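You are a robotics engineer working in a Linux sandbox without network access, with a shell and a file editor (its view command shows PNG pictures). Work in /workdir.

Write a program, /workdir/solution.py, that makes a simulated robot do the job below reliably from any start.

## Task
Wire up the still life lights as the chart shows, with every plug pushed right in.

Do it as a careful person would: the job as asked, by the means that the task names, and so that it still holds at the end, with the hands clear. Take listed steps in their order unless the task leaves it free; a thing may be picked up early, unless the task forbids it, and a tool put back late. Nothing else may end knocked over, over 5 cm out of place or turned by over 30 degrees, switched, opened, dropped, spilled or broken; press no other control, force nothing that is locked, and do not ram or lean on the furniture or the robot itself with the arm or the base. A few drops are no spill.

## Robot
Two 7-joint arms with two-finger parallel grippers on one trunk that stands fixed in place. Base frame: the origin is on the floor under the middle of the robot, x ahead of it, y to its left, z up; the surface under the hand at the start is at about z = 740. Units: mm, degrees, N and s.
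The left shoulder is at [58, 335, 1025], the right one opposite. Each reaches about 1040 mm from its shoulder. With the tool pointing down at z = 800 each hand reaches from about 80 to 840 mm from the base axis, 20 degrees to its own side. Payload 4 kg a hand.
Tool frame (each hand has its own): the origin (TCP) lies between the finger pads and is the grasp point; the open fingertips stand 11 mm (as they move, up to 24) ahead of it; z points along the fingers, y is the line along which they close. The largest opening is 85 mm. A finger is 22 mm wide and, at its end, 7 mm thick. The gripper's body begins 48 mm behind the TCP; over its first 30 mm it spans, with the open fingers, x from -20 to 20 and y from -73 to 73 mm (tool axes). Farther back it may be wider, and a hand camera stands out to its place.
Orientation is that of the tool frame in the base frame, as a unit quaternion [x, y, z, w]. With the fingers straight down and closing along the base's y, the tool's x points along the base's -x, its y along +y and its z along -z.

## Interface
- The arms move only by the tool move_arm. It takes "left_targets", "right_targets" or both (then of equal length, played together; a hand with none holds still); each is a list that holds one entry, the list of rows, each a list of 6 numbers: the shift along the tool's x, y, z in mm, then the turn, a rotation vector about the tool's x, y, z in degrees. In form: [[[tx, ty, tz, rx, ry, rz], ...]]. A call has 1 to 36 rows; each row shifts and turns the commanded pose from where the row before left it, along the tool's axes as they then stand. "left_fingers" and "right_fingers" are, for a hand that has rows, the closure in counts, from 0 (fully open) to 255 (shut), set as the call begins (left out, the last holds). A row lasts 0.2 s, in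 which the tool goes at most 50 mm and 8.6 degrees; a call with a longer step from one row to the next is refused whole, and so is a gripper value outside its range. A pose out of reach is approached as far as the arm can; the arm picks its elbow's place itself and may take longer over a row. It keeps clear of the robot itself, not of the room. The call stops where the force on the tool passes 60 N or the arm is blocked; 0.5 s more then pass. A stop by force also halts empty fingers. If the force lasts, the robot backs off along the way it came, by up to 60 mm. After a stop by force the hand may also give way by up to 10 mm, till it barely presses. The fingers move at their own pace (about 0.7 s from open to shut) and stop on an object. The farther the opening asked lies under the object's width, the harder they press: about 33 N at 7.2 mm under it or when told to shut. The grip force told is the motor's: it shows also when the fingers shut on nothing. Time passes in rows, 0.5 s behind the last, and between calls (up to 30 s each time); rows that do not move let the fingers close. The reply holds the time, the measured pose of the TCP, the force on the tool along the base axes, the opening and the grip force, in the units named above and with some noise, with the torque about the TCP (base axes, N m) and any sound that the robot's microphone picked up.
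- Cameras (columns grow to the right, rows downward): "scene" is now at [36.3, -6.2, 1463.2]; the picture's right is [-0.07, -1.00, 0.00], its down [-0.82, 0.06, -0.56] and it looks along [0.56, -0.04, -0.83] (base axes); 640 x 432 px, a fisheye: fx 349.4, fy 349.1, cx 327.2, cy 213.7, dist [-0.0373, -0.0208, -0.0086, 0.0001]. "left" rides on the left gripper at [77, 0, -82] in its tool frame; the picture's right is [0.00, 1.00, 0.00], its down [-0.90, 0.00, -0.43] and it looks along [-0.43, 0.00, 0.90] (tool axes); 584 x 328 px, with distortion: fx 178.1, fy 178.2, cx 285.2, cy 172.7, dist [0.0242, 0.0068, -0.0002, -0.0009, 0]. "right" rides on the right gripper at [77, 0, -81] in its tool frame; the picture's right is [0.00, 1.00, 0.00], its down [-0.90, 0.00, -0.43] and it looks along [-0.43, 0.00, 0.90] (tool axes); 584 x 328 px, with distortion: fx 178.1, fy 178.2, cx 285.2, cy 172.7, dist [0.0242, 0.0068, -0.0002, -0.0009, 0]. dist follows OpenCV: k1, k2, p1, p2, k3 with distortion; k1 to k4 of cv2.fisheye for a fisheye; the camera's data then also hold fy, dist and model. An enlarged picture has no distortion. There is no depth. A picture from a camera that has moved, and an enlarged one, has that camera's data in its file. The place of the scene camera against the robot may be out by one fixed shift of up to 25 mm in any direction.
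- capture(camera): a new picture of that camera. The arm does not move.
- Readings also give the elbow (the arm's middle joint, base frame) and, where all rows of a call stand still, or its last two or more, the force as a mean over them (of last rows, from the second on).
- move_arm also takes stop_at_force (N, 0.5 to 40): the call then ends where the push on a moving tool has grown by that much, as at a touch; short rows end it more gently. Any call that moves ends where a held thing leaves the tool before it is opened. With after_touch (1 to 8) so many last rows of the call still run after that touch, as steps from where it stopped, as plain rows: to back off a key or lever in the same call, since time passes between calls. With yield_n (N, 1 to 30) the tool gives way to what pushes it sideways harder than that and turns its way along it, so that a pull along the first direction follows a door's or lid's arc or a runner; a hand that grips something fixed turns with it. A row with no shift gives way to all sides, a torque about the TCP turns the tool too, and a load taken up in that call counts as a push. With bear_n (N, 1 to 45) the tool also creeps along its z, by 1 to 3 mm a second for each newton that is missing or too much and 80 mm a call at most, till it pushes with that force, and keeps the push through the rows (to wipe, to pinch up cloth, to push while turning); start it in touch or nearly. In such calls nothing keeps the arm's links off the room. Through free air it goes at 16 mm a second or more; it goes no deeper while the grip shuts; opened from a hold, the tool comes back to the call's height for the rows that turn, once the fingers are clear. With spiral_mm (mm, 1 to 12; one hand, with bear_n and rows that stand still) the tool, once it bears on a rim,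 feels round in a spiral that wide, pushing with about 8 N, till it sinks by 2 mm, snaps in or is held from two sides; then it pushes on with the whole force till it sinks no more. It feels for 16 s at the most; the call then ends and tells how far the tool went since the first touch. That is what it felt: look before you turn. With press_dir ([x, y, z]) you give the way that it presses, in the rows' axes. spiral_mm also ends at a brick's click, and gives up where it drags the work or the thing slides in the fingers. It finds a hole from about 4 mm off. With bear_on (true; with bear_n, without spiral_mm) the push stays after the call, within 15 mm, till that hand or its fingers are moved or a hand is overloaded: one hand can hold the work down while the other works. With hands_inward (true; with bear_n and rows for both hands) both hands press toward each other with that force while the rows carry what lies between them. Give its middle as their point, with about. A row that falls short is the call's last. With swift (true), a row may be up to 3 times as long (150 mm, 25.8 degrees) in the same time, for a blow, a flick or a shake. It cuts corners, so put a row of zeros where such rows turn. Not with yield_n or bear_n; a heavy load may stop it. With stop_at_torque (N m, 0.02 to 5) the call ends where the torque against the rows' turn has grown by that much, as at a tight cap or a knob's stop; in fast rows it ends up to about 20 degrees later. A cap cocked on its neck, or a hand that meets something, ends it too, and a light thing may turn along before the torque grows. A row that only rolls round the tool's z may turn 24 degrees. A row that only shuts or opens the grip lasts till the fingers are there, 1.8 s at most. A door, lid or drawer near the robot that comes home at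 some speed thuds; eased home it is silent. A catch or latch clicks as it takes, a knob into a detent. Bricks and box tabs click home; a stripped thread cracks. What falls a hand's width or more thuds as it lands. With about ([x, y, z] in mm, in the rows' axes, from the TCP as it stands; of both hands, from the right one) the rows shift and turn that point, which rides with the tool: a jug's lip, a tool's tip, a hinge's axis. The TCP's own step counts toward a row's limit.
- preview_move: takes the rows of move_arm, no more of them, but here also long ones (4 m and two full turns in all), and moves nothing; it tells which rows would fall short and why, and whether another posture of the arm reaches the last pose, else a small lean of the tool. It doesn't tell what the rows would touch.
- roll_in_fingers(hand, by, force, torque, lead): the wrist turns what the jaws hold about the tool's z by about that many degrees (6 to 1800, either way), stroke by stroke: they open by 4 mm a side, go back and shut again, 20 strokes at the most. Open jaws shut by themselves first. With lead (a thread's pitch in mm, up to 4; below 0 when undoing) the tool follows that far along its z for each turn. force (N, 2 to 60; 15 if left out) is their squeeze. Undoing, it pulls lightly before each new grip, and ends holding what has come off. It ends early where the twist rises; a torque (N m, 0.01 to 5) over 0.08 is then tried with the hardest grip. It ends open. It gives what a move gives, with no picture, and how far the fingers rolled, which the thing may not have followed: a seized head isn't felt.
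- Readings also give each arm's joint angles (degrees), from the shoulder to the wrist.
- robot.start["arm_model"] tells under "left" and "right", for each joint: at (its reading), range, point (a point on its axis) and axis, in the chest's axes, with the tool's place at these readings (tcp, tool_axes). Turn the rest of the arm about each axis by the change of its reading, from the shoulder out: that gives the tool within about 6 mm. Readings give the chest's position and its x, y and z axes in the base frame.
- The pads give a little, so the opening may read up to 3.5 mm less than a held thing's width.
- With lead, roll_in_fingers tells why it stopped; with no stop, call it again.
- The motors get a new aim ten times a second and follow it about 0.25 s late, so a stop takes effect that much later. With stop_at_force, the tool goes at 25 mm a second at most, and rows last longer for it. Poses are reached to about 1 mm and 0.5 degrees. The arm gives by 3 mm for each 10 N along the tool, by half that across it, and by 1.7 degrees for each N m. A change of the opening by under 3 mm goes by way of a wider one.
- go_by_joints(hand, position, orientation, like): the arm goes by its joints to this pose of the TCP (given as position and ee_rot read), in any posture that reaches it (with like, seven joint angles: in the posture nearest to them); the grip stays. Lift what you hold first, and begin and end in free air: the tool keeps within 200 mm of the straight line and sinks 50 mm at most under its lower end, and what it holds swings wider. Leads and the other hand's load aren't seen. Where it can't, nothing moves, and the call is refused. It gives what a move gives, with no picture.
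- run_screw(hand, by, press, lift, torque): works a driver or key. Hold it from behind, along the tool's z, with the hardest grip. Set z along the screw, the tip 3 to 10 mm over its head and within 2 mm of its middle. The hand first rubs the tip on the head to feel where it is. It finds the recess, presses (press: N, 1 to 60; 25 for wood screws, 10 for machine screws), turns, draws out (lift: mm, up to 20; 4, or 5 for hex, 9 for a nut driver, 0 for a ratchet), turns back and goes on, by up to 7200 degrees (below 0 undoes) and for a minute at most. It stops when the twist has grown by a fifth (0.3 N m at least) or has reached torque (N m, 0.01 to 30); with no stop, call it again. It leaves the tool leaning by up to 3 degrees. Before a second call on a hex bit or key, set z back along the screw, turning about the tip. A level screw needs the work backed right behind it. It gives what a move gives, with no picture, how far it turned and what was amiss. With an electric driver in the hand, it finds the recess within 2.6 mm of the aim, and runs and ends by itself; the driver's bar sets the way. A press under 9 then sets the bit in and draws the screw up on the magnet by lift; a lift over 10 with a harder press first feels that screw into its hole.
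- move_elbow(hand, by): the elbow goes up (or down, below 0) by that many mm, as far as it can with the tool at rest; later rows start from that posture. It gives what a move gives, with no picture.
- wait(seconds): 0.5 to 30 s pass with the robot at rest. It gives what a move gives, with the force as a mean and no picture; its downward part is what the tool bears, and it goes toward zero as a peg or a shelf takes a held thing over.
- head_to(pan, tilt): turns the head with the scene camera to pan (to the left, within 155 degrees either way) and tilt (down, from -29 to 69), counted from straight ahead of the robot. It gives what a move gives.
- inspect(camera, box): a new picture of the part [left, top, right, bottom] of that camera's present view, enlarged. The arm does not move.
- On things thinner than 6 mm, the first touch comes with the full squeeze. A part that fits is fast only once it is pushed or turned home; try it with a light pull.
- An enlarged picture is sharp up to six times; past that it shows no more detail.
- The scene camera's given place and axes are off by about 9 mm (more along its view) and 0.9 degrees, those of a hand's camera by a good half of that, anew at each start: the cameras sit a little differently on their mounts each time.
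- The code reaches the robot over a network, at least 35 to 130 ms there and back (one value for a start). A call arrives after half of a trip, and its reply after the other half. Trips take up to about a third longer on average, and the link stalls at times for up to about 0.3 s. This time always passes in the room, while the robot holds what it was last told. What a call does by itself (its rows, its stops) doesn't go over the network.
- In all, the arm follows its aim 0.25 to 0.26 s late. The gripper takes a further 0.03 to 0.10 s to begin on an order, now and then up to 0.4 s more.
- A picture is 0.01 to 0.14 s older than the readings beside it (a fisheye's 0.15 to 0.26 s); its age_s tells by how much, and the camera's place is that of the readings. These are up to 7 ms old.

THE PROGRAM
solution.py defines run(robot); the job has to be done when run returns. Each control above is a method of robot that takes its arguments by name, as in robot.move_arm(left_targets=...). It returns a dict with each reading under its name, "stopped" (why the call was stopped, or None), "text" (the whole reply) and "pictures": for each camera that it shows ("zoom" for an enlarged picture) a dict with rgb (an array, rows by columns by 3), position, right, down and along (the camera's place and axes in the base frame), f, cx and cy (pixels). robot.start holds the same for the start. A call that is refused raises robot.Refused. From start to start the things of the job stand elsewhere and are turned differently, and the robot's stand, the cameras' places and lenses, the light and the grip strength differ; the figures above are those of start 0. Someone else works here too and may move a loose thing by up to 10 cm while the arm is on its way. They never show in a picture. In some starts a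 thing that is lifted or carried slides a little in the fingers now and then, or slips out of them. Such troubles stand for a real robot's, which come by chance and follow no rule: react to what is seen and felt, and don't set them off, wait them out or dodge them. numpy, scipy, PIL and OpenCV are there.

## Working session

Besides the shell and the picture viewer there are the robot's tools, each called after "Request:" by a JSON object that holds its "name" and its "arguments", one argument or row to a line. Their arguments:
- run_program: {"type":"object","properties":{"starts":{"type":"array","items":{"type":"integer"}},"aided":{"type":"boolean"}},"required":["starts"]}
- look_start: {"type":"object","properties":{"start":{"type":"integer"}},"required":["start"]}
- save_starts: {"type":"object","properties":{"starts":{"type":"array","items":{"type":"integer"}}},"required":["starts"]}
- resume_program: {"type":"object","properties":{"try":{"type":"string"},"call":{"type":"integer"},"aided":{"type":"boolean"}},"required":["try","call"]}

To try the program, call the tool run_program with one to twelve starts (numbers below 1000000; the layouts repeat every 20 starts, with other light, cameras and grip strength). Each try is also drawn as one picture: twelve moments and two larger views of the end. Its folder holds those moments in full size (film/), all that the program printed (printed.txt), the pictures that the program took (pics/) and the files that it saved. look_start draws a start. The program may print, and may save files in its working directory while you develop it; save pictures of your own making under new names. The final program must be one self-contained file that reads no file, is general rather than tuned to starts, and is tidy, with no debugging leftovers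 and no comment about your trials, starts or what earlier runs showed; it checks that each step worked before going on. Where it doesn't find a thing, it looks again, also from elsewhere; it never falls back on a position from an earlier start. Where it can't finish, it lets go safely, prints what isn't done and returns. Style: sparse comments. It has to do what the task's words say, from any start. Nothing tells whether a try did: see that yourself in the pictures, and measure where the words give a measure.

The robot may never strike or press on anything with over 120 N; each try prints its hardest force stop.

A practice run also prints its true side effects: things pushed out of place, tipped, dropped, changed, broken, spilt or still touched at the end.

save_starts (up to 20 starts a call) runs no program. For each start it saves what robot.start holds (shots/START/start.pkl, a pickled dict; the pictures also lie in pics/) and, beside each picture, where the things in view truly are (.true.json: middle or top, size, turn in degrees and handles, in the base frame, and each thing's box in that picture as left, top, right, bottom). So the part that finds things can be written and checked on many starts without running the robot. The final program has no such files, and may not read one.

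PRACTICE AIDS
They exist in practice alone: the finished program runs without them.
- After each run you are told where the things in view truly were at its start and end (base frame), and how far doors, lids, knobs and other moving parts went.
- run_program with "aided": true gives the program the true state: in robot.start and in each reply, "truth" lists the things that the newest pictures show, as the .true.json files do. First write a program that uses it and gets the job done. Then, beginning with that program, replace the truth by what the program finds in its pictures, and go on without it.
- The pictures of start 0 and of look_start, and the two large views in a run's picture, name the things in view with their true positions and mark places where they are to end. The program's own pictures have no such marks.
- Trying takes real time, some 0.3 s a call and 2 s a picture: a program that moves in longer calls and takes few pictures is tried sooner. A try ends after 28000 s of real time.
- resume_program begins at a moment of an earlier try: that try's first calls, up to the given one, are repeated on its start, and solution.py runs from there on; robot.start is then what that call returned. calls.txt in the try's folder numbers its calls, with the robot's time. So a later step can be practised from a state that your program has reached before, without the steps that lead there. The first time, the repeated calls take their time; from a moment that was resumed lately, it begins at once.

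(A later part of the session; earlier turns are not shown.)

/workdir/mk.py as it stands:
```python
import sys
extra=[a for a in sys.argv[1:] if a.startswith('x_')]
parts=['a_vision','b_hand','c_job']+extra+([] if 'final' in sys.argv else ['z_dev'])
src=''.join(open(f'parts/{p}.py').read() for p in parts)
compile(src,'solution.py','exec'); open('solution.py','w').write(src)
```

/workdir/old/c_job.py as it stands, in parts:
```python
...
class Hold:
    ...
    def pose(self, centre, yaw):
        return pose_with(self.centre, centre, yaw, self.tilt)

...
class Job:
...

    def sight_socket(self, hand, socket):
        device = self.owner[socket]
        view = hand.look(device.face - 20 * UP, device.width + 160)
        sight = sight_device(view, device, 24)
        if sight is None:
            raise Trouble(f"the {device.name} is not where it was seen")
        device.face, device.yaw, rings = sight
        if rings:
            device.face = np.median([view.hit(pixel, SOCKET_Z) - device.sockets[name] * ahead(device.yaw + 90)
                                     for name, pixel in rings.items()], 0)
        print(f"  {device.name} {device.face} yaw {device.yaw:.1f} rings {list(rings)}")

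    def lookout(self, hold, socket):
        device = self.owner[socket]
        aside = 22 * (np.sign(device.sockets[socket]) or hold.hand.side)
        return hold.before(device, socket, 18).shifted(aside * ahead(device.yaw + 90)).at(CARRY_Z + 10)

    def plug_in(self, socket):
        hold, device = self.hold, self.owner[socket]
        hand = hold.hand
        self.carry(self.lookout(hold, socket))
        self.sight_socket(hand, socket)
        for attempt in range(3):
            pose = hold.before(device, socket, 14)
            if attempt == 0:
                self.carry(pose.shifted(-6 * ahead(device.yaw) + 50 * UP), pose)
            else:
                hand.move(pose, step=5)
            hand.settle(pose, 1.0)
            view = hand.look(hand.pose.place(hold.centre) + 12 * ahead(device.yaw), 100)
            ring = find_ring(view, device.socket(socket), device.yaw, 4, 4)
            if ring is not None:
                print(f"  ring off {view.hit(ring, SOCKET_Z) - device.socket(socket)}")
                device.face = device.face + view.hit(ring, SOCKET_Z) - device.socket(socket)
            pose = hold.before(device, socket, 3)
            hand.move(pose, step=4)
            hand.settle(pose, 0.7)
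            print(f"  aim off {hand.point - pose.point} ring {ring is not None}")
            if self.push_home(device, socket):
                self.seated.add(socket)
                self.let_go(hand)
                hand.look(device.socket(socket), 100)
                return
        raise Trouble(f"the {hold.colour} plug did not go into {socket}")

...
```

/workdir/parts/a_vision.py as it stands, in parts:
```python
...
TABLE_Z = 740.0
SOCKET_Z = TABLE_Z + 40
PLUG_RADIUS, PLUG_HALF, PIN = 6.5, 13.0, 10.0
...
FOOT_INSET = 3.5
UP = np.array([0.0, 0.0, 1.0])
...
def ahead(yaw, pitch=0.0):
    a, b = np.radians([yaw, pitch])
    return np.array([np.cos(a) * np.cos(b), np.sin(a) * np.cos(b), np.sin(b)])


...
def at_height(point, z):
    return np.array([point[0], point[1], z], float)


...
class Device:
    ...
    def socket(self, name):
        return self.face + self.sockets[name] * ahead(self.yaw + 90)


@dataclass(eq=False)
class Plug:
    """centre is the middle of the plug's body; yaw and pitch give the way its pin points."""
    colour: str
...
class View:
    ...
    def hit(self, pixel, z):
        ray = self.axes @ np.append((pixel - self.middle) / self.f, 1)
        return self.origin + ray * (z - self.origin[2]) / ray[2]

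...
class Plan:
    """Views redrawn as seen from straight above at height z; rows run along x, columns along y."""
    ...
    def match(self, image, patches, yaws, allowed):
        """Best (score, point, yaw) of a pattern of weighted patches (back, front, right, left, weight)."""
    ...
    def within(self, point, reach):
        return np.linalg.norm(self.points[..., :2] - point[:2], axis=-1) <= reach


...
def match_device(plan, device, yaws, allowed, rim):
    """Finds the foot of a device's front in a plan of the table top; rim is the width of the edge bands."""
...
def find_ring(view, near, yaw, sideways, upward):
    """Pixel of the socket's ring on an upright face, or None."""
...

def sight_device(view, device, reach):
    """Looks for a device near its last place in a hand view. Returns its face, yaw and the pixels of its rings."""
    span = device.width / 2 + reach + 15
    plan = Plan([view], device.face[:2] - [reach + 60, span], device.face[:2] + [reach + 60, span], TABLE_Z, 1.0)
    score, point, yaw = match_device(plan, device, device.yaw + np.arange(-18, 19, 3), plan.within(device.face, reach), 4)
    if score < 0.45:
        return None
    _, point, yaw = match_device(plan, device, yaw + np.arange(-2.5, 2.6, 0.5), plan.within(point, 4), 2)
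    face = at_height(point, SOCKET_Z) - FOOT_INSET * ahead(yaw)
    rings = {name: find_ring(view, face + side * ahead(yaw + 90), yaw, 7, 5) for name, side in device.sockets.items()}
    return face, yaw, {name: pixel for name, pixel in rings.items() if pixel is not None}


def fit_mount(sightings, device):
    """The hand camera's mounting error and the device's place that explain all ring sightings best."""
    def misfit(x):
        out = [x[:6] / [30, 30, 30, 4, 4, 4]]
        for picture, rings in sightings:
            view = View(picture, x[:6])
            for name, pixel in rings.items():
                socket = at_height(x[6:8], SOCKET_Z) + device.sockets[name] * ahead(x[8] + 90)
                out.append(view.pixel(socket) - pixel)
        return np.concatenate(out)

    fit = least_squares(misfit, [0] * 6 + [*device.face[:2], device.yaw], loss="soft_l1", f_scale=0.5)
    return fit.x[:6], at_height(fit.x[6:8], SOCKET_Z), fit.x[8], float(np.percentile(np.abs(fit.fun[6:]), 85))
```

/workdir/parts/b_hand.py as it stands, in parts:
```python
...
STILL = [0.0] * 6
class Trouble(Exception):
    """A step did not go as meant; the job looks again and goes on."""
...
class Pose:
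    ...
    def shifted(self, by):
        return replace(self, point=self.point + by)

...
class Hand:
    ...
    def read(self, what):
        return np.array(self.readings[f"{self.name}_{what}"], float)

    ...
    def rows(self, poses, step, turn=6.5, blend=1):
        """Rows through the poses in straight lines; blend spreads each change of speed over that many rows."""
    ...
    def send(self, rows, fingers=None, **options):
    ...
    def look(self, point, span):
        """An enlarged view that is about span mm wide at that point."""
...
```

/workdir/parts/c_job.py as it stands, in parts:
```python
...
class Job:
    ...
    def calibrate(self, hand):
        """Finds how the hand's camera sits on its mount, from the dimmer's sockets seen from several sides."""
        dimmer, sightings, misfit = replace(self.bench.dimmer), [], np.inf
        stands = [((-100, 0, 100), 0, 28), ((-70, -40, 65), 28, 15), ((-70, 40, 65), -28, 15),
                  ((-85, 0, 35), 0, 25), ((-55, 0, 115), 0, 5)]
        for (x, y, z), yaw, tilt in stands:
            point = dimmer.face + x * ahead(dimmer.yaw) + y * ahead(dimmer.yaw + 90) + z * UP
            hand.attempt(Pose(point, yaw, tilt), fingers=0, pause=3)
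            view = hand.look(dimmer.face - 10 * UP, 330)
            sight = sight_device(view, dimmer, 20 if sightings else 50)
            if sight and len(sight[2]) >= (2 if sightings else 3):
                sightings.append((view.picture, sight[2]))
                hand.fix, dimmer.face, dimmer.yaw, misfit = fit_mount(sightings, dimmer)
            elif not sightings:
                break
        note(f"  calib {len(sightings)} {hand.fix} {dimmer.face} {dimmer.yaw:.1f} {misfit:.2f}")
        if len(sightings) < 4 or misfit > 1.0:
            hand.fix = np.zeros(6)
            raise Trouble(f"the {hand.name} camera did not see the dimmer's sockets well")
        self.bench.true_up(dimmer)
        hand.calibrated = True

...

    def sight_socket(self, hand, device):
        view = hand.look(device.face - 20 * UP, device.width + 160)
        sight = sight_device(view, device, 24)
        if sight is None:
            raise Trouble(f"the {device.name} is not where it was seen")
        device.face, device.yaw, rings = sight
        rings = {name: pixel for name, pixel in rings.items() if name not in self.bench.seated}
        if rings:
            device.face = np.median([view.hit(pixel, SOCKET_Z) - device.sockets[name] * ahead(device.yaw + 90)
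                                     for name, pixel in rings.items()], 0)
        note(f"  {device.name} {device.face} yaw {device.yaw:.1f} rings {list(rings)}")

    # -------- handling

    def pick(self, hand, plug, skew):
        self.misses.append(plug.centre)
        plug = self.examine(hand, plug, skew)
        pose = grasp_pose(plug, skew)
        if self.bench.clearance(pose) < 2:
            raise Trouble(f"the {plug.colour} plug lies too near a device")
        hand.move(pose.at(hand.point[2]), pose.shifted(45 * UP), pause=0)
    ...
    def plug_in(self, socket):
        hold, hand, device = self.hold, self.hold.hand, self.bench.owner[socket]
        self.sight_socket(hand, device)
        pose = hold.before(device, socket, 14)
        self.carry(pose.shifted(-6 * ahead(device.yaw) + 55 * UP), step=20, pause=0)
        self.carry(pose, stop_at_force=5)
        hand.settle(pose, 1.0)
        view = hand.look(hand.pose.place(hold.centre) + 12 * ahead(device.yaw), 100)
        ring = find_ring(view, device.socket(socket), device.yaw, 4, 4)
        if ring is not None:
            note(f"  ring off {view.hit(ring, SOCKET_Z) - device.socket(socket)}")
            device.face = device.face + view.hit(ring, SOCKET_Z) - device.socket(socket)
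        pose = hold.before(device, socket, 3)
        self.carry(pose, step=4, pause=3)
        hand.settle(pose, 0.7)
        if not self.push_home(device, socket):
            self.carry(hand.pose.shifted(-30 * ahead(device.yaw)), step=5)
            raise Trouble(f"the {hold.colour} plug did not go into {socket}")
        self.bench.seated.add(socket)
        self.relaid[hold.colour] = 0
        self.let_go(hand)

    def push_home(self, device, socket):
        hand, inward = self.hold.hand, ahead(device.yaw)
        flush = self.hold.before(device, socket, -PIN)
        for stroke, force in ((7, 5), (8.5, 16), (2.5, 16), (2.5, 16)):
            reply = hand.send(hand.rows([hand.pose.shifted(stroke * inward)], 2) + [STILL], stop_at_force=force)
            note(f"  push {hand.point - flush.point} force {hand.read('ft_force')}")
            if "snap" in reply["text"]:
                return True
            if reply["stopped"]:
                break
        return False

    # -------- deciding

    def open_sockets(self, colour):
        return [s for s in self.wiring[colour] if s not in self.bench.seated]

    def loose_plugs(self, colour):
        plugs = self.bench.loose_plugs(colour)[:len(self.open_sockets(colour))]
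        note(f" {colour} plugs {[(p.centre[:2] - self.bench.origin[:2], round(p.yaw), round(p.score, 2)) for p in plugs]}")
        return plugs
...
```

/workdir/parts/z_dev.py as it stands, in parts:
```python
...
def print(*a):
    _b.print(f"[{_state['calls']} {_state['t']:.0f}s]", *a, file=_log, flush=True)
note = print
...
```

View /workdir/tmp/a.png

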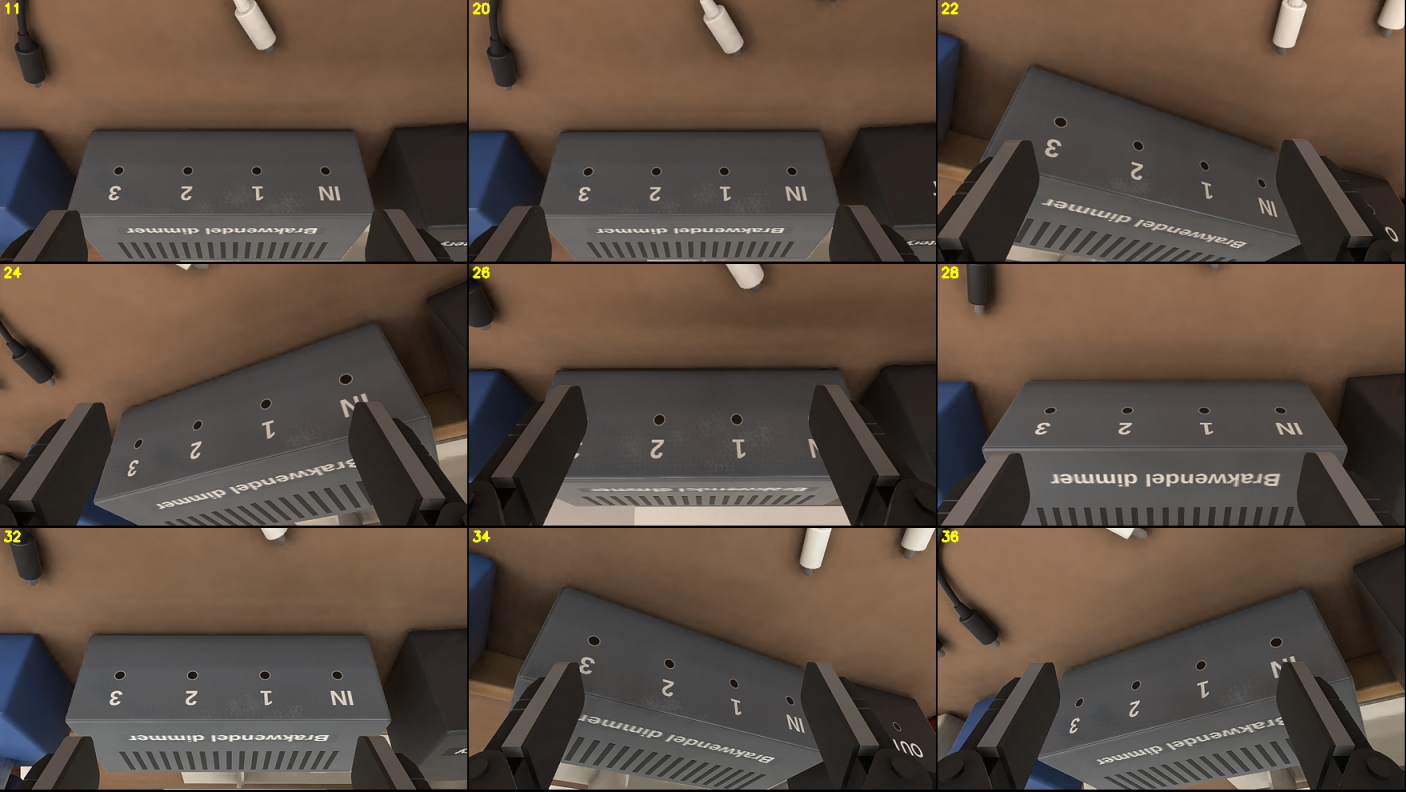

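```bash
cd /workdir && python - <<'EOF'
p='/workdir/parts/a_vision.py'; s=open(p).read()
a=s.index('def sight_device'); b=s.index('def fit_mount')
s=s[:a]+'''def sight_front(view, device, reach):
    """The device as its outline shows it in a hand view, near its last place; or None."""
    span = device.width / 2 + reach + 15
    plan = Plan([view], device.face[:2] - [reach + 60, span], device.face[:2] + [reach + 60, span], TABLE_Z, 1.0)
    foot = device.face + FOOT_INSET * ahead(device.yaw)
    score, point, yaw = match_device(plan, device, device.yaw + np.arange(-18, 19, 3), plan.within(foot, reach), 4)
    if score < 0.45:
        return None
    _, point, yaw = match_device(plan, device, yaw + np.arange(-2.5, 2.6, 0.5), plan.within(point, min(reach, 4)), 2)
    return replace(device, face=at_height(point, SOCKET_Z) - FOOT_INSET * ahead(yaw), yaw=yaw)


def find_rings(view, device, names, sideways, upward):
    rings = {name: find_ring(view, device.socket(name), device.yaw, sideways, upward) for name in names}
    return {name: pixel for name, pixel in rings.items() if pixel is not None}


'''+s[b:]
open(p,'w').write(s)

p='/workdir/parts/c_job.py'; s=open(p).read()
s=s.replace('''            sight = sight_device(view, dimmer, 20 if sightings else 50)
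            if sight and len(sight[2]) >= (2 if sightings else 3):
                sightings.append((view.picture, sight[2]))
''','''            if not sightings:
                dimmer = sight_front(view, dimmer, 50) or dimmer
            rings = find_rings(view, dimmer, dimmer.sockets, 12, 10)
            if len(rings) >= (2 if sightings else 3):
                sightings.append((view.picture, rings))
''')
s=s.replace("((-85, 0, 35), 0, 25)","((-105, 0, 50), 0, 25)")
a=s.index('    def sight_socket'); b=s.index('    # -------- handling')
s=s[:a]+'''    def sight_socket(self, hand, socket):
        """Measures where a socket is by its ring, and which way it faces by its device's foot."""
        device = self.bench.owner[socket]
        view = hand.look(device.face - 20 * UP, device.width + 160)
        ring = find_ring(view, device.socket(socket), device.yaw, 16, 12)
        if ring is None:
            raise Trouble(f"the {socket} socket is not where it was seen")
        place = view.hit(ring, SOCKET_Z)
        note(f"  {socket} off {place - device.socket(socket)} yaw {device.yaw:.1f}")
        device.pin(socket, place, device.yaw)
        front = sight_front(view, device, 3 + abs(device.sockets[socket]) / 15)
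        if front:
            device.pin(socket, place, front.yaw)
        note(f"  yaw {device.yaw:.1f} {bool(front)}")

'''+s[b:]
s=s.replace("        self.sight_socket(hand, device)\n","        self.sight_socket(hand, socket)\n")
s=s.replace('''        if ring is not None:
            note(f"  ring off {view.hit(ring, SOCKET_Z) - device.socket(socket)}")
            device.face = device.face + view.hit(ring, SOCKET_Z) - device.socket(socket)
''','''        if ring is None:
            raise Trouble(f"the {socket} socket is not in front of the plug")
        note(f"  ring off {view.hit(ring, SOCKET_Z) - device.socket(socket)}")
        device.pin(socket, view.hit(ring, SOCKET_Z), device.yaw)
''')
a=s.index('        for stroke, force in'); b=s.index('    # -------- deciding')
s=s[:a]+'''        for stroke in (PIN + 5.5, 2.5, 2.5, 2.5):
            reply = hand.send(hand.rows([hand.pose.shifted(stroke * inward)], 2) + [STILL], stop_at_force=15)
            note(f"  push {hand.point - flush.point} force {hand.read('ft_force')}")
            if "snap" in reply["text"]:
                return True
            if reply["stopped"] or (flush.point - hand.point) @ inward > 5:
                break
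        return False

'''+s[b:]
open(p,'w').write(s)

p='/workdir/parts/a_vision.py'; s=open(p).read()
s=s.replace('''        return self.face + self.sockets[name] * ahead(self.yaw + 90)
''','''        return self.face + self.sockets[name] * ahead(self.yaw + 90)

    def pin(self, name, place, yaw):
        """Sets the device so that this socket is at that place."""
        self.face, self.yaw = place - self.sockets[name] * ahead(yaw + 90), yaw
''')
open(p,'w').write(s)
EOF
python mk.py; cat > sm.py <<'EOF'
import sys,re,glob
for d in sorted(glob.glob(f'runs/{sys.argv[1]}_start*')):
    L=open(d+'/log.txt').read().split('\n')
    ev=[]
    for l in L:
        m=re.match(r'\[(\d+) (\d+)s\] +(.*)',l)
        if not m:
            if l.strip(): ev.append(l.strip()[:100])
            continue
        t=m[3]
        if re.search(r'TROUBLE|aside|pop|thud|reach|refused|left the|blocked|Traceback|TUG|SEARCH|not done|Not done|NOTE',t): ev.append(f'[{m[1]}]'+re.sub(r' +',' ',t)[:95])
    last=[l for l in L if l][-1]
    print(d[5:],'|',' ; '.join(ev),'|',last[:14],'OK' if "'1', '2', '3', 'BLUE', 'CREAM', 'IN', 'OUT', 'RED'" in last or 'All' in last else last[14:90])
EOF
```

```text
(no output)
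```

Request:
{"name": "run_program", "arguments": {
  "starts": [41,42,43,44,45,46,48,49,50,52,53,54]
}}

```text
start 41: the program ran to its end; ended at 590 s after 335 calls; force stops 0; side effects: none; picture: runs/013_start41/film.png
truly, at the start (base frame, mm): green lead middle [415.0, 307.0, 742.0]; green plug middle [513.0, 358.0, 746.0], turned -75.0 degrees; green plug middle [525.0, 310.0, 746.0], turned -75.0 degrees; white lead middle [435.0, 129.0, 742.0]; white plug middle [531.0, 181.0, 746.0], turned -74.0 degrees; white plug middle [545.0, 133.0, 746.0], turned -74.0 degrees; black lead middle [455.0, -105.0, 742.0]; black plug middle [559.0, -72.0, 746.0], turned -85.0 degrees; black plug middle [564.0, -122.0, 746.0], turned -84.0 degrees; yellow lead middle [386.0, -188.0, 741.0]; yellow plug middle [489.0, -135.0, 746.0], turned -71.0 degrees; yellow plug middle [494.0, -189.0, 746.0], turned -78.0 degrees; battery pack middle [672.0, 230.0, 782.0], turned -99.0 degrees; red spotlight middle [695.0, 348.0, 807.0], turned -90.0 degrees; blue spotlight middle [698.0, -119.0, 807.0], turned -88.0 degrees; cream spotlight middle [698.0, -230.0, 807.0], turned -93.0 degrees
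truly, at the end (base frame, mm): green lead middle [518.0, -97.0, 758.0]; green plug middle [622.0, 25.0, 780.0], turned -89.0 degrees; green plug middle [619.0, -226.0, 780.0], turned -93.0 degrees; white lead middle [514.0, -72.0, 756.0]; white plug middle [622.0, -25.0, 780.0], turned -90.0 degrees; white plug middle [620.0, -117.0, 780.0], turned -87.0 degrees; black lead middle [511.0, 207.0, 775.0]; black plug middle [622.0, 125.0, 780.0], turned -90.0 degrees; black plug middle [609.0, 240.0, 780.0], turned 81.0 degrees; yellow lead middle [533.0, 235.0, 780.0]; yellow plug middle [621.0, 75.0, 780.0], turned -90.0 degrees; yellow plug middle [619.0, 356.0, 780.0], turned 90.0 degrees

start 42: the program ran to its end; ended at 615 s after 357 calls; force stops 0; side effects: none; picture: runs/013_start42/film.png
truly, at the start (base frame, mm): green lead middle [430.0, 171.0, 742.0]; green plug middle [526.0, 223.0, 746.0], turned -75.0 degrees; green plug middle [540.0, 175.0, 746.0], turned -75.0 degrees; white lead middle [437.0, 4.0, 744.0]; white plug middle [548.0, -3.0, 746.0], turned -109.0 degrees; white plug middle [532.0, -49.0, 747.0], turned -108.0 degrees; black lead middle [452.0, -83.0, 742.0]; black plug middle [560.0, -104.0, 746.0], turned -114.0 degrees; black plug middle [539.0, -150.0, 746.0], turned -114.0 degrees; yellow lead middle [409.0, -251.0, 742.0]; yellow plug middle [519.0, -252.0, 746.0], turned -104.0 degrees; yellow plug middle [507.0, -301.0, 746.0], turned -104.0 degrees; red spotlight middle [683.0, 251.0, 807.0], turned -88.0 degrees; battery pack middle [685.0, 140.0, 782.0], turned -90.0 degrees; blue spotlight middle [700.0, -234.0, 807.0], turned -90.0 degrees; cream spotlight middle [699.0, -340.0, 807.0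], turned -90.0 degrees
truly, at the end (base frame, mm): green lead middle [516.0, -211.0, 755.0]; green plug middle [611.0, -79.0, 780.0], turned -93.0 degrees; green plug middle [622.0, -340.0, 780.0], turned -90.0 degrees; white lead middle [523.0, -223.0, 774.0]; white plug middle [621.0, -230.0, 780.0], turned 90.0 degrees; white plug middle [608.0, -128.0, 780.0], turned -94.0 degrees; black lead middle [512.0, 83.0, 758.0]; black plug middle [620.0, 140.0, 780.0], turned -89.0 degrees; black plug middle [620.0, 21.0, 780.0], turned -95.0 degrees; yellow lead middle [522.0, 133.0, 773.0]; yellow plug middle [615.0, -28.0, 780.0], turned -95.0 degrees; yellow plug middle [607.0, 255.0, 780.0], turned 93.0 degrees

start 43: the program ran to its end; ended at 625 s after 353 calls; force stops 0; side effects: none; picture: runs/013_start43/film.png
truly, at the start (base frame, mm): green lead middle [381.0, 322.0, 742.0]; green plug middle [474.0, 382.0, 746.0], turned -71.0 degrees; green plug middle [490.0, 335.0, 746.0], turned -71.0 degrees; white lead middle [372.0, 124.0, 742.0]; white plug middle [480.0, 105.0, 746.0], turned -113.0 degrees; white plug middle [460.0, 59.0, 746.0], turned -113.0 degrees; black lead middle [362.0, -89.0, 743.0]; black plug middle [464.0, -43.0, 746.0], turned -78.0 degrees; black plug middle [473.0, -96.0, 746.0], turned -79.0 degrees; yellow lead middle [365.0, -211.0, 743.0]; yellow plug middle [473.0, -192.0, 746.0], turned -95.0 degrees; yellow plug middle [471.0, -246.0, 746.0], turned -95.0 degrees; battery pack middle [585.0, 240.0, 782.0], turned -90.0 degrees; red spotlight middle [591.0, 359.0, 807.0], turned -88.0 degrees; blue spotlight middle [600.0, -127.0, 807.0], turned -89.0 degrees; cream spotlight middle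 [599.0, -240.0, 807.0], turned -90.0 degrees
truly, at the end (base frame, mm): green lead middle [422.0, -107.0, 757.0]; green plug middle [522.0, 25.0, 780.0], turned -89.0 degrees; green plug middle [522.0, -240.0, 779.0], turned -89.0 degrees; white lead middle [415.0, -75.0, 755.0]; white plug middle [522.0, -25.0, 780.0], turned -90.0 degrees; white plug middle [520.0, -124.0, 780.0], turned -89.0 degrees; black lead middle [414.0, 181.0, 755.0]; black plug middle [521.0, 240.0, 780.0], turned -91.0 degrees; black plug middle [522.0, 125.0, 780.0], turned -90.0 degrees; yellow lead middle [424.0, 219.0, 760.0]; yellow plug middle [516.0, 364.0, 780.0], turned -89.0 degrees; yellow plug middle [522.0, 75.0, 780.0], turned -91.0 degrees

start 44: the program ran to its end; ended at 604 s after 352 calls; force stops 0; side effects: none; picture: runs/013_start44/film.png
truly, at the start (base frame, mm): green lead middle [440.0, 275.0, 742.0]; green plug middle [548.0, 251.0, 746.0], turned -115.0 degrees; green plug middle [527.0, 206.0, 746.0], turned -115.0 degrees; white lead middle [447.0, 45.0, 743.0]; white plug middle [521.0, 126.0, 746.0], turned -55.0 degrees; white plug middle [550.0, 85.0, 746.0], turned -56.0 degrees; black lead middle [460.0, -76.0, 743.0]; black plug middle [568.0, -100.0, 746.0], turned -117.0 degrees; black plug middle [545.0, -144.0, 746.0], turned -116.0 degrees; yellow lead middle [433.0, -185.0, 744.0]; yellow plug middle [539.0, -214.0, 746.0], turned -118.0 degrees; yellow plug middle [517.0, -257.0, 746.0], turned -118.0 degrees; battery pack middle [676.0, 179.0, 782.0], turned -89.0 degrees; cream spotlight middle [696.0, -289.0, 807.0], turned -90.0 degrees; blue spotlight middle [700.0, -185.0, 807.0], turned -90.0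 degrees; red spotlight middle [696.0, 303.0, 807.0], turned -90.0 degrees
truly, at the end (base frame, mm): green lead middle [523.0, -180.0, 768.0]; green plug middle [618.0, -289.0, 780.0], turned 89.0 degrees; green plug middle [615.0, -26.0, 780.0], turned -87.0 degrees; white lead middle [510.0, -128.0, 757.0]; white plug middle [615.0, -76.0, 780.0], turned -87.0 degrees; white plug middle [621.0, -179.0, 780.0], turned -91.0 degrees; black lead middle [528.0, 144.0, 762.0]; black plug middle [610.0, 75.0, 780.0], turned -88.0 degrees; black plug middle [612.0, 178.0, 780.0], turned -89.0 degrees; yellow lead middle [521.0, 168.0, 760.0]; yellow plug middle [621.0, 310.0, 780.0], turned -91.0 degrees; yellow plug middle [613.0, 25.0, 780.0], turned -88.0 degrees

start 45: the program ran to its end; ended at 601 s after 342 calls; force stops 0; side effects: none; picture: runs/013_start45/film.png
truly, at the start (base frame, mm): green lead middle [361.0, 335.0, 742.0]; green plug middle [471.0, 328.0, 746.0], turned -106.0 degrees; green plug middle [457.0, 280.0, 746.0], turned -106.0 degrees; white lead middle [340.0, 85.0, 742.0]; white plug middle [450.0, 87.0, 746.0], turned -102.0 degrees; white plug middle [439.0, 39.0, 746.0], turned -102.0 degrees; black lead middle [322.0, -93.0, 742.0]; black plug middle [410.0, -26.0, 746.0], turned -66.0 degrees; black plug middle [430.0, -72.0, 746.0], turned -66.0 degrees; yellow lead middle [306.0, -243.0, 742.0]; yellow plug middle [400.0, -187.0, 746.0], turned -73.0 degrees; yellow plug middle [415.0, -234.0, 746.0], turned -73.0 degrees; red spotlight middle [596.0, 353.0, 807.0], turned -90.0 degrees; battery pack middle [567.0, 236.0, 782.0], turned -96.0 degrees; blue spotlight middle [599.0, -127.0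, 807.0], turned -91.0 degrees; cream spotlight middle [599.0, -240.0, 807.0], turned -90.0 degrees
truly, at the end (base frame, mm): green lead middle [424.0, -136.0, 768.0]; green plug middle [521.0, -240.0, 780.0], turned 91.0 degrees; green plug middle [512.0, 20.0, 780.0], turned -84.0 degrees; white lead middle [411.0, -78.0, 757.0]; white plug middle [517.0, -30.0, 780.0], turned -84.0 degrees; white plug middle [521.0, -122.0, 780.0], turned -91.0 degrees; black lead middle [398.0, 205.0, 774.0]; black plug middle [502.0, 119.0, 780.0], turned -84.0 degrees; black plug middle [503.0, 244.0, 780.0], turned 83.0 degrees; yellow lead middle [426.0, 233.0, 775.0]; yellow plug middle [522.0, 360.0, 780.0], turned -91.0 degrees; yellow plug middle [505.0, 69.0, 780.0], turned 96.0 degrees

start 46: the program ran to its end; ended at 638 s after 380 calls; force stops 0; side effects: none; picture: runs/013_start46/film.png
truly, at the start (base frame, mm): green lead middle [464.0, 260.0, 742.0]; green plug middle [556.0, 320.0, 746.0], turned -70.0 degrees; green plug middle [573.0, 273.0, 746.0], turned -70.0 degrees; white lead middle [480.0, 98.0, 742.0]; white plug middle [587.0, 124.0, 746.0], turned -90.0 degrees; white plug middle [587.0, 74.0, 746.0], turned -90.0 degrees; black lead middle [499.0, -102.0, 743.0]; black plug middle [582.0, -29.0, 746.0], turned -64.0 degrees; black plug middle [604.0, -74.0, 746.0], turned -63.0 degrees; yellow lead middle [488.0, -224.0, 743.0]; yellow plug middle [599.0, -218.0, 746.0], turned -98.0 degrees; yellow plug middle [589.0, -267.0, 746.0], turned -101.0 degrees; blue spotlight middle [749.0, -128.0, 807.0], turned -87.0 degrees; cream spotlight middle [749.0, -240.0, 807.0], turned -90.0 degrees; lamp dimmer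 middle [735.0, 50.0, 777.0], turned -90.0 degrees; battery pack middle [719.0, 231.0, 782.0], turned -84.0 degrees
truly, at the end (base frame, mm): green lead middle [571.0, -105.0, 758.0]; green plug middle [671.0, 25.0, 780.0], turned -89.0 degrees; green plug middle [672.0, -239.0, 780.0], turned -91.0 degrees; white lead middle [564.0, -76.0, 755.0]; white plug middle [671.0, -25.0, 779.0], turned -90.0 degrees; white plug middle [671.0, -126.0, 780.0], turned -87.0 degrees; black lead middle [553.0, 174.0, 756.0]; black plug middle [655.0, 225.0, 779.0], turned -84.0 degrees; black plug middle [672.0, 125.0, 780.0], turned -90.0 degrees; yellow lead middle [582.0, 236.0, 771.0]; yellow plug middle [672.0, 75.0, 780.0], turned -90.0 degrees; yellow plug middle [671.0, 361.0, 780.0], turned 89.0 degrees

start 48: the program ran to its end; ended at 701 s after 425 calls; force stops 0; side effects: none; picture: runs/013_start48/film.png
truly, at the start (base frame, mm): green lead middle [247.0, 162.0, 732.0]; green plug middle [339.0, 211.0, 746.0], turned -69.0 degrees; green plug middle [365.0, 159.0, 746.0], turned -88.0 degrees; white lead middle [357.0, 123.0, 742.0]; white plug middle [468.0, 108.0, 746.0], turned -110.0 degrees; white plug middle [450.0, 62.0, 746.0], turned -115.0 degrees; black lead middle [308.0, -87.0, 742.0]; black plug middle [418.0, -91.0, 746.0], turned -105.0 degrees; black plug middle [405.0, -139.0, 746.0], turned -105.0 degrees; yellow lead middle [361.0, -251.0, 742.0]; yellow plug middle [468.0, -223.0, 746.0], turned -89.0 degrees; yellow plug middle [469.0, -273.0, 746.0], turned -89.0 degrees; battery pack middle [566.0, 135.0, 782.0], turned -87.0 degrees; blue spotlight middle [600.0, -234.0, 807.0], turned -90.0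 degrees; lamp dimmer middle [564.0, -46.0, 777.0], turned -92.0 degrees; cream spotlight middle [599.0, -340.0, 807.0], turned -90.0 degrees
truly, at the end (base frame, mm): green lead middle [412.0, -208.0, 758.0]; green plug middle [498.0, -70.0, 780.0], turned -90.0 degrees; green plug middle [522.0, -341.0, 780.0], turned -89.0 degrees; white lead middle [403.0, -177.0, 755.0]; white plug middle [498.0, -120.0, 780.0], turned -91.0 degrees; white plug middle [522.0, -231.0, 780.0], turned -89.0 degrees; black lead middle [395.0, 83.0, 756.0]; black plug middle [502.0, 131.0, 780.0], turned -87.0 degrees; black plug middle [501.0, 30.0, 780.0], turned -91.0 degrees; yellow lead middle [413.0, 124.0, 761.0]; yellow plug middle [520.0, 259.0, 780.0], turned -90.0 degrees; yellow plug middle [501.0, -19.0, 780.0], turned -92.0 degrees

start 49: the program ran to its end; ended at 586 s after 351 calls; force stops 0; side effects: none; picture: runs/013_start49/film.png
truly, at the start (base frame, mm): green lead middle [436.0, 103.0, 742.0]; green plug middle [535.0, 150.0, 746.0], turned -77.0 degrees; green plug middle [546.0, 101.0, 746.0], turned -77.0 degrees; white lead middle [382.0, 21.0, 744.0]; white plug middle [477.0, 88.0, 746.0], turned -72.0 degrees; white plug middle [485.0, 29.0, 746.0], turned -68.0 degrees; black lead middle [399.0, -120.0, 744.0]; black plug middle [509.0, -145.0, 746.0], turned -110.0 degrees; black plug middle [483.0, -188.0, 746.0], turned -118.0 degrees; yellow lead middle [292.0, -276.0, 731.0]; yellow plug middle [393.0, -236.0, 746.0], turned -82.0 degrees; yellow plug middle [400.0, -283.0, 747.0], turned -81.0 degrees; cream spotlight middle [649.0, -340.0, 807.0], turned -90.0 degrees; blue spotlight middle [650.0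, -234.0, 807.0], turned -90.0 degrees; battery pack middle [635.0, 140.0, 782.0], turned -90.0 degrees; red spotlight middle [644.0, 259.0, 807.0], turned -85.0 degrees
truly, at the end (base frame, mm): green lead middle [460.0, -215.0, 755.0]; green plug middle [550.0, -81.0, 780.0], turned -90.0 degrees; green plug middle [571.0, -340.0, 780.0], turned -90.0 degrees; white lead middle [467.0, -224.0, 774.0]; white plug middle [571.0, -229.0, 780.0], turned 90.0 degrees; white plug middle [550.0, -131.0, 780.0], turned -91.0 degrees; black lead middle [455.0, 100.0, 775.0]; black plug middle [553.0, 19.0, 780.0], turned -92.0 degrees; black plug middle [570.0, 140.0, 780.0], turned 90.0 degrees; yellow lead middle [474.0, 134.0, 777.0]; yellow plug middle [553.0, -31.0, 780.0], turned -92.0 degrees; yellow plug middle [569.0, 259.0, 780.0], turned 96.0 degrees

start 50: the program ran to its end; ended at 636 s after 378 calls; force stops 0; side effects: none; picture: runs/013_start50/film.png
truly, at the start (base frame, mm): green lead middle [341.0, 118.0, 742.0]; green plug middle [425.0, 185.0, 746.0], turned -64.0 degrees; green plug middle [448.0, 141.0, 746.0], turned -65.0 degrees; white lead middle [355.0, -29.0, 743.0]; white plug middle [462.0, -6.0, 746.0], turned -90.0 degrees; white plug middle [463.0, -57.0, 746.0], turned -90.0 degrees; black lead middle [366.0, -236.0, 743.0]; black plug middle [454.0, -170.0, 746.0], turned -64.0 degrees; black plug middle [475.0, -214.0, 746.0], turned -63.0 degrees; yellow lead middle [327.0, -328.0, 742.0]; yellow plug middle [429.0, -291.0, 747.0], turned -86.0 degrees; yellow plug middle [437.0, -340.0, 746.0], turned -83.0 degrees; battery pack middle [560.0, 133.0, 782.0], turned -90.0 degrees; red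 spotlight middle [589.0, 255.0, 807.0], turned -95.0 degrees; lamp dimmer middle [582.0, -52.0, 777.0], turned -92.0 degrees; blue spotlight middle [600.0, -234.0, 807.0], turned -90.0 degrees
truly, at the end (base frame, mm): green lead middle [416.0, -206.0, 759.0]; green plug middle [516.0, -76.0, 780.0], turned -90.0 degrees; green plug middle [521.0, -340.0, 781.0], turned -90.0 degrees; white lead middle [428.0, -221.0, 772.0]; white plug middle [522.0, -230.0, 780.0], turned 91.0 degrees; white plug middle [516.0, -125.0, 780.0], turned -92.0 degrees; black lead middle [403.0, 94.0, 778.0]; black plug middle [521.0, 25.0, 780.0], turned -92.0 degrees; black plug middle [496.0, 133.0, 780.0], turned 91.0 degrees; yellow lead middle [433.0, 140.0, 778.0]; yellow plug middle [518.0, -25.0, 780.0], turned -92.0 degrees; yellow plug middle [515.0, 268.0, 780.0], turned 85.0 degrees

start 52: the program ran to its end; ended at 608 s after 361 calls; force stops 0; side effects: none; picture: runs/013_start52/film.png
truly, at the start (base frame, mm): green lead middle [509.0, 416.0, 742.0]; green plug middle [608.0, 369.0, 746.0], turned -128.0 degrees; green plug middle [577.0, 330.0, 746.0], turned -128.0 degrees; white lead middle [521.0, 199.0, 742.0]; white plug middle [630.0, 185.0, 746.0], turned -110.0 degrees; white plug middle [612.0, 139.0, 746.0], turned -110.0 degrees; black lead middle [480.0, 24.0, 742.0]; black plug middle [584.0, 59.0, 746.0], turned -84.0 degrees; black plug middle [590.0, 10.0, 746.0], turned -84.0 degrees; yellow lead middle [531.0, -200.0, 742.0]; yellow plug middle [641.0, -201.0, 746.0], turned -104.0 degrees; yellow plug middle [629.0, -250.0, 746.0], turned -104.0 degrees; blue spotlight middle [750.0, -134.0, 807.0],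 turned -90.0 degrees; battery pack middle [722.0, 237.0, 782.0], turned -87.0 degrees
truly, at the end (base frame, mm): green lead middle [578.0, -123.0, 792.0]; green plug middle [671.0, -241.0, 780.0], turned 89.0 degrees; green plug middle [672.0, 25.0, 780.0], turned -89.0 degrees; white lead middle [571.0, -101.0, 776.0]; white plug middle [672.0, -130.0, 780.0], turned 89.0 degrees; white plug middle [672.0, -24.0, 780.0], turned -90.0 degrees; black lead middle [581.0, 197.0, 764.0]; black plug middle [672.0, 126.0, 780.0], turned -90.0 degrees; black plug middle [658.0, 233.0, 780.0], turned -86.0 degrees; yellow lead middle [581.0, 237.0, 771.0]; yellow plug middle [672.0, 75.0, 780.0], turned -90.0 degrees; yellow plug middle [668.0, 368.0, 780.0], turned 93.0 degrees

start 53: the program ran to its end; ended at 597 s after 335 calls; force stops 0; side effects: none; picture: runs/013_start53/film.png
truly, at the start (base frame, mm): green lead middle [341.0, 220.0, 742.0]; green plug middle [447.0, 253.0, 746.0], turned -86.0 degrees; green plug middle [450.0, 203.0, 746.0], turned -87.0 degrees; white lead middle [318.0, 162.0, 744.0]; white plug middle [427.0, 146.0, 747.0], turned -111.0 degrees; white plug middle [409.0, 99.0, 746.0], turned -109.0 degrees; black lead middle [348.0, 2.0, 742.0]; black plug middle [454.0, -28.0, 746.0], turned -119.0 degrees; black plug middle [430.0, -72.0, 746.0], turned -119.0 degrees; yellow lead middle [322.0, -178.0, 742.0]; yellow plug middle [432.0, -180.0, 746.0], turned -104.0 degrees; yellow plug middle [420.0, -228.0, 746.0], turned -104.0 degrees; red spotlight middle [589.0, 345.0, 807.0], turned -89.0 degrees; battery pack middle [565.0, 222.0, 782.0], turned -89.0 degrees; blue spotlight middle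 [600.0, -135.0, 807.0], turned -90.0 degrees; lamp dimmer middle [585.0, 50.0, 777.0], turned -90.0 degrees
truly, at the end (base frame, mm): green lead middle [422.0, -106.0, 759.0]; green plug middle [523.0, 25.0, 780.0], turned -90.0 degrees; green plug middle [521.0, -240.0, 780.0], turned -91.0 degrees; white lead middle [416.0, -78.0, 756.0]; white plug middle [522.0, -25.0, 780.0], turned -90.0 degrees; white plug middle [522.0, -130.0, 780.0], turned -89.0 degrees; black lead middle [426.0, 193.0, 764.0]; black plug middle [521.0, 125.0, 780.0], turned -90.0 degrees; black plug middle [501.0, 221.0, 780.0], turned -89.0 degrees; yellow lead middle [419.0, 211.0, 760.0]; yellow plug middle [514.0, 351.0, 780.0], turned -89.0 degrees; yellow plug middle [522.0, 75.0, 779.0], turned -90.0 degrees

start 54: the program ran to its end; ended at 702 s after 420 calls; force stops 0; side effects: none; picture: runs/013_start54/film.png
truly, at the start (base frame, mm): green lead middle [517.0, 116.0, 744.0]; green plug middle [624.0, 143.0, 746.0], turned -89.0 degrees; green plug middle [625.0, 93.0, 746.0], turned -89.0 degrees; white lead middle [461.0, -3.0, 743.0]; white plug middle [570.0, 8.0, 747.0], turned -99.0 degrees; white plug middle [564.0, -42.0, 746.0], turned -97.0 degrees; black lead middle [503.0, -96.0, 744.0]; black plug middle [623.0, -103.0, 746.0], turned -105.0 degrees; black plug middle [611.0, -151.0, 746.0], turned -105.0 degrees; yellow lead middle [404.0, -195.0, 735.0]; yellow plug middle [512.0, -185.0, 746.0], turned -98.0 degrees; yellow plug middle [506.0, -232.0, 746.0], turned -97.0 degrees; battery pack middle [719.0, 126.0, 782.0], turned -88.0 degrees; red spotlight middle [746.0, 253.0, 807.0], turned -90.0 degrees; lamp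 dimmer middle [720.0, -53.0, 777.0], turned -86.0 degrees; blue spotlight middle [750.0, -235.0, 807.0], turned -90.0 degrees
truly, at the end (base frame, mm): green lead middle [571.0, -235.0, 793.0]; green plug middle [672.0, -341.0, 780.0], turned 91.0 degrees; green plug middle [658.0, -85.0, 780.0], turned -84.0 degrees; white lead middle [567.0, -213.0, 777.0]; white plug middle [672.0, -231.0, 780.0], turned 91.0 degrees; white plug middle [662.0, -135.0, 780.0], turned -85.0 degrees; black lead middle [553.0, 51.0, 761.0]; black plug middle [649.0, 15.0, 780.0], turned -86.0 degrees; black plug middle [655.0, 123.0, 780.0], turned -87.0 degrees; yellow lead middle [574.0, 128.0, 769.0]; yellow plug middle [654.0, -35.0, 780.0], turned -85.0 degrees; yellow plug middle [671.0, 259.0, 780.0], turned 92.0 degrees
```

```bash
cd /workdir; cp solution.py good_013.py; python sm.py 013; grep -h -E "heard" runs/013_*/log.txt | sed -E 's/^\[[^]]*\] +//' | sort | uniq -c; grep -h calib runs/013_*/log.txt | awk '{print $4, $NF}' | tr '\n' ';'; echo; cat runs/013_start41/printed.txt | head
```

```text
013_start41 |  | [335 590s] sea OK
013_start42 | [195]aside at [ -91.6 -306. 6.5] | [357 615s] sea OK
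013_start43 |  | [353 624s] sea OK
013_start44 |  | [352 604s] sea OK
013_start45 |  | [342 601s] sea OK
013_start46 | [239]aside at [-102.4 75. 6.5] | [380 638s] sea OK
013_start48 | [116]TROUBLE the white plug did not go into 3 ; [118]aside at [-107.5 -74.6 6.5] ; [383]> heard: pop ; [383]TROUBLE the yellow plug did not go into RED ; [385]aside at [-111.5 286.3 6.5] | [425 701s] sea OK
013_start49 |  | [351 586s] sea OK
013_start50 | [204]aside at [-100. -320.4 6.5] | [378 636s] sea OK
013_start52 | [254]> right hand out of reach, approached as far as the arm can: row 1 (row 1: joint 3, 4 at its en | [361 608s] sea OK
013_start53 |  | [335 596s] sea OK
013_start54 | [51]> right hand out of reach, approached as far as the arm can: row 8 (row 8: joint 1 at its end ( ; [51]TROUBLE the right hand fell short of its goal ; [62]aside at [-113. -533.1 6.5] ; [268]TROUBLE the black plug did not go into IN ; [270]aside at [-102.5 72.2 6.5] | [420 702s] sea OK
      1 > heard: pop
     96 > heard: snap
5 0.49;5 0.26;5 0.25;5 0.30;5 0.24;5 0.21;5 0.30;5 0.37;5 0.27;5 0.16;5 0.43;5 0.20;5 0.27;5 0.26;5 0.16;5 0.17;5 0.23;5 0.20;5 0.21;5 0.30;5 0.24;5 0.46;5 0.27;5 0.27;
```

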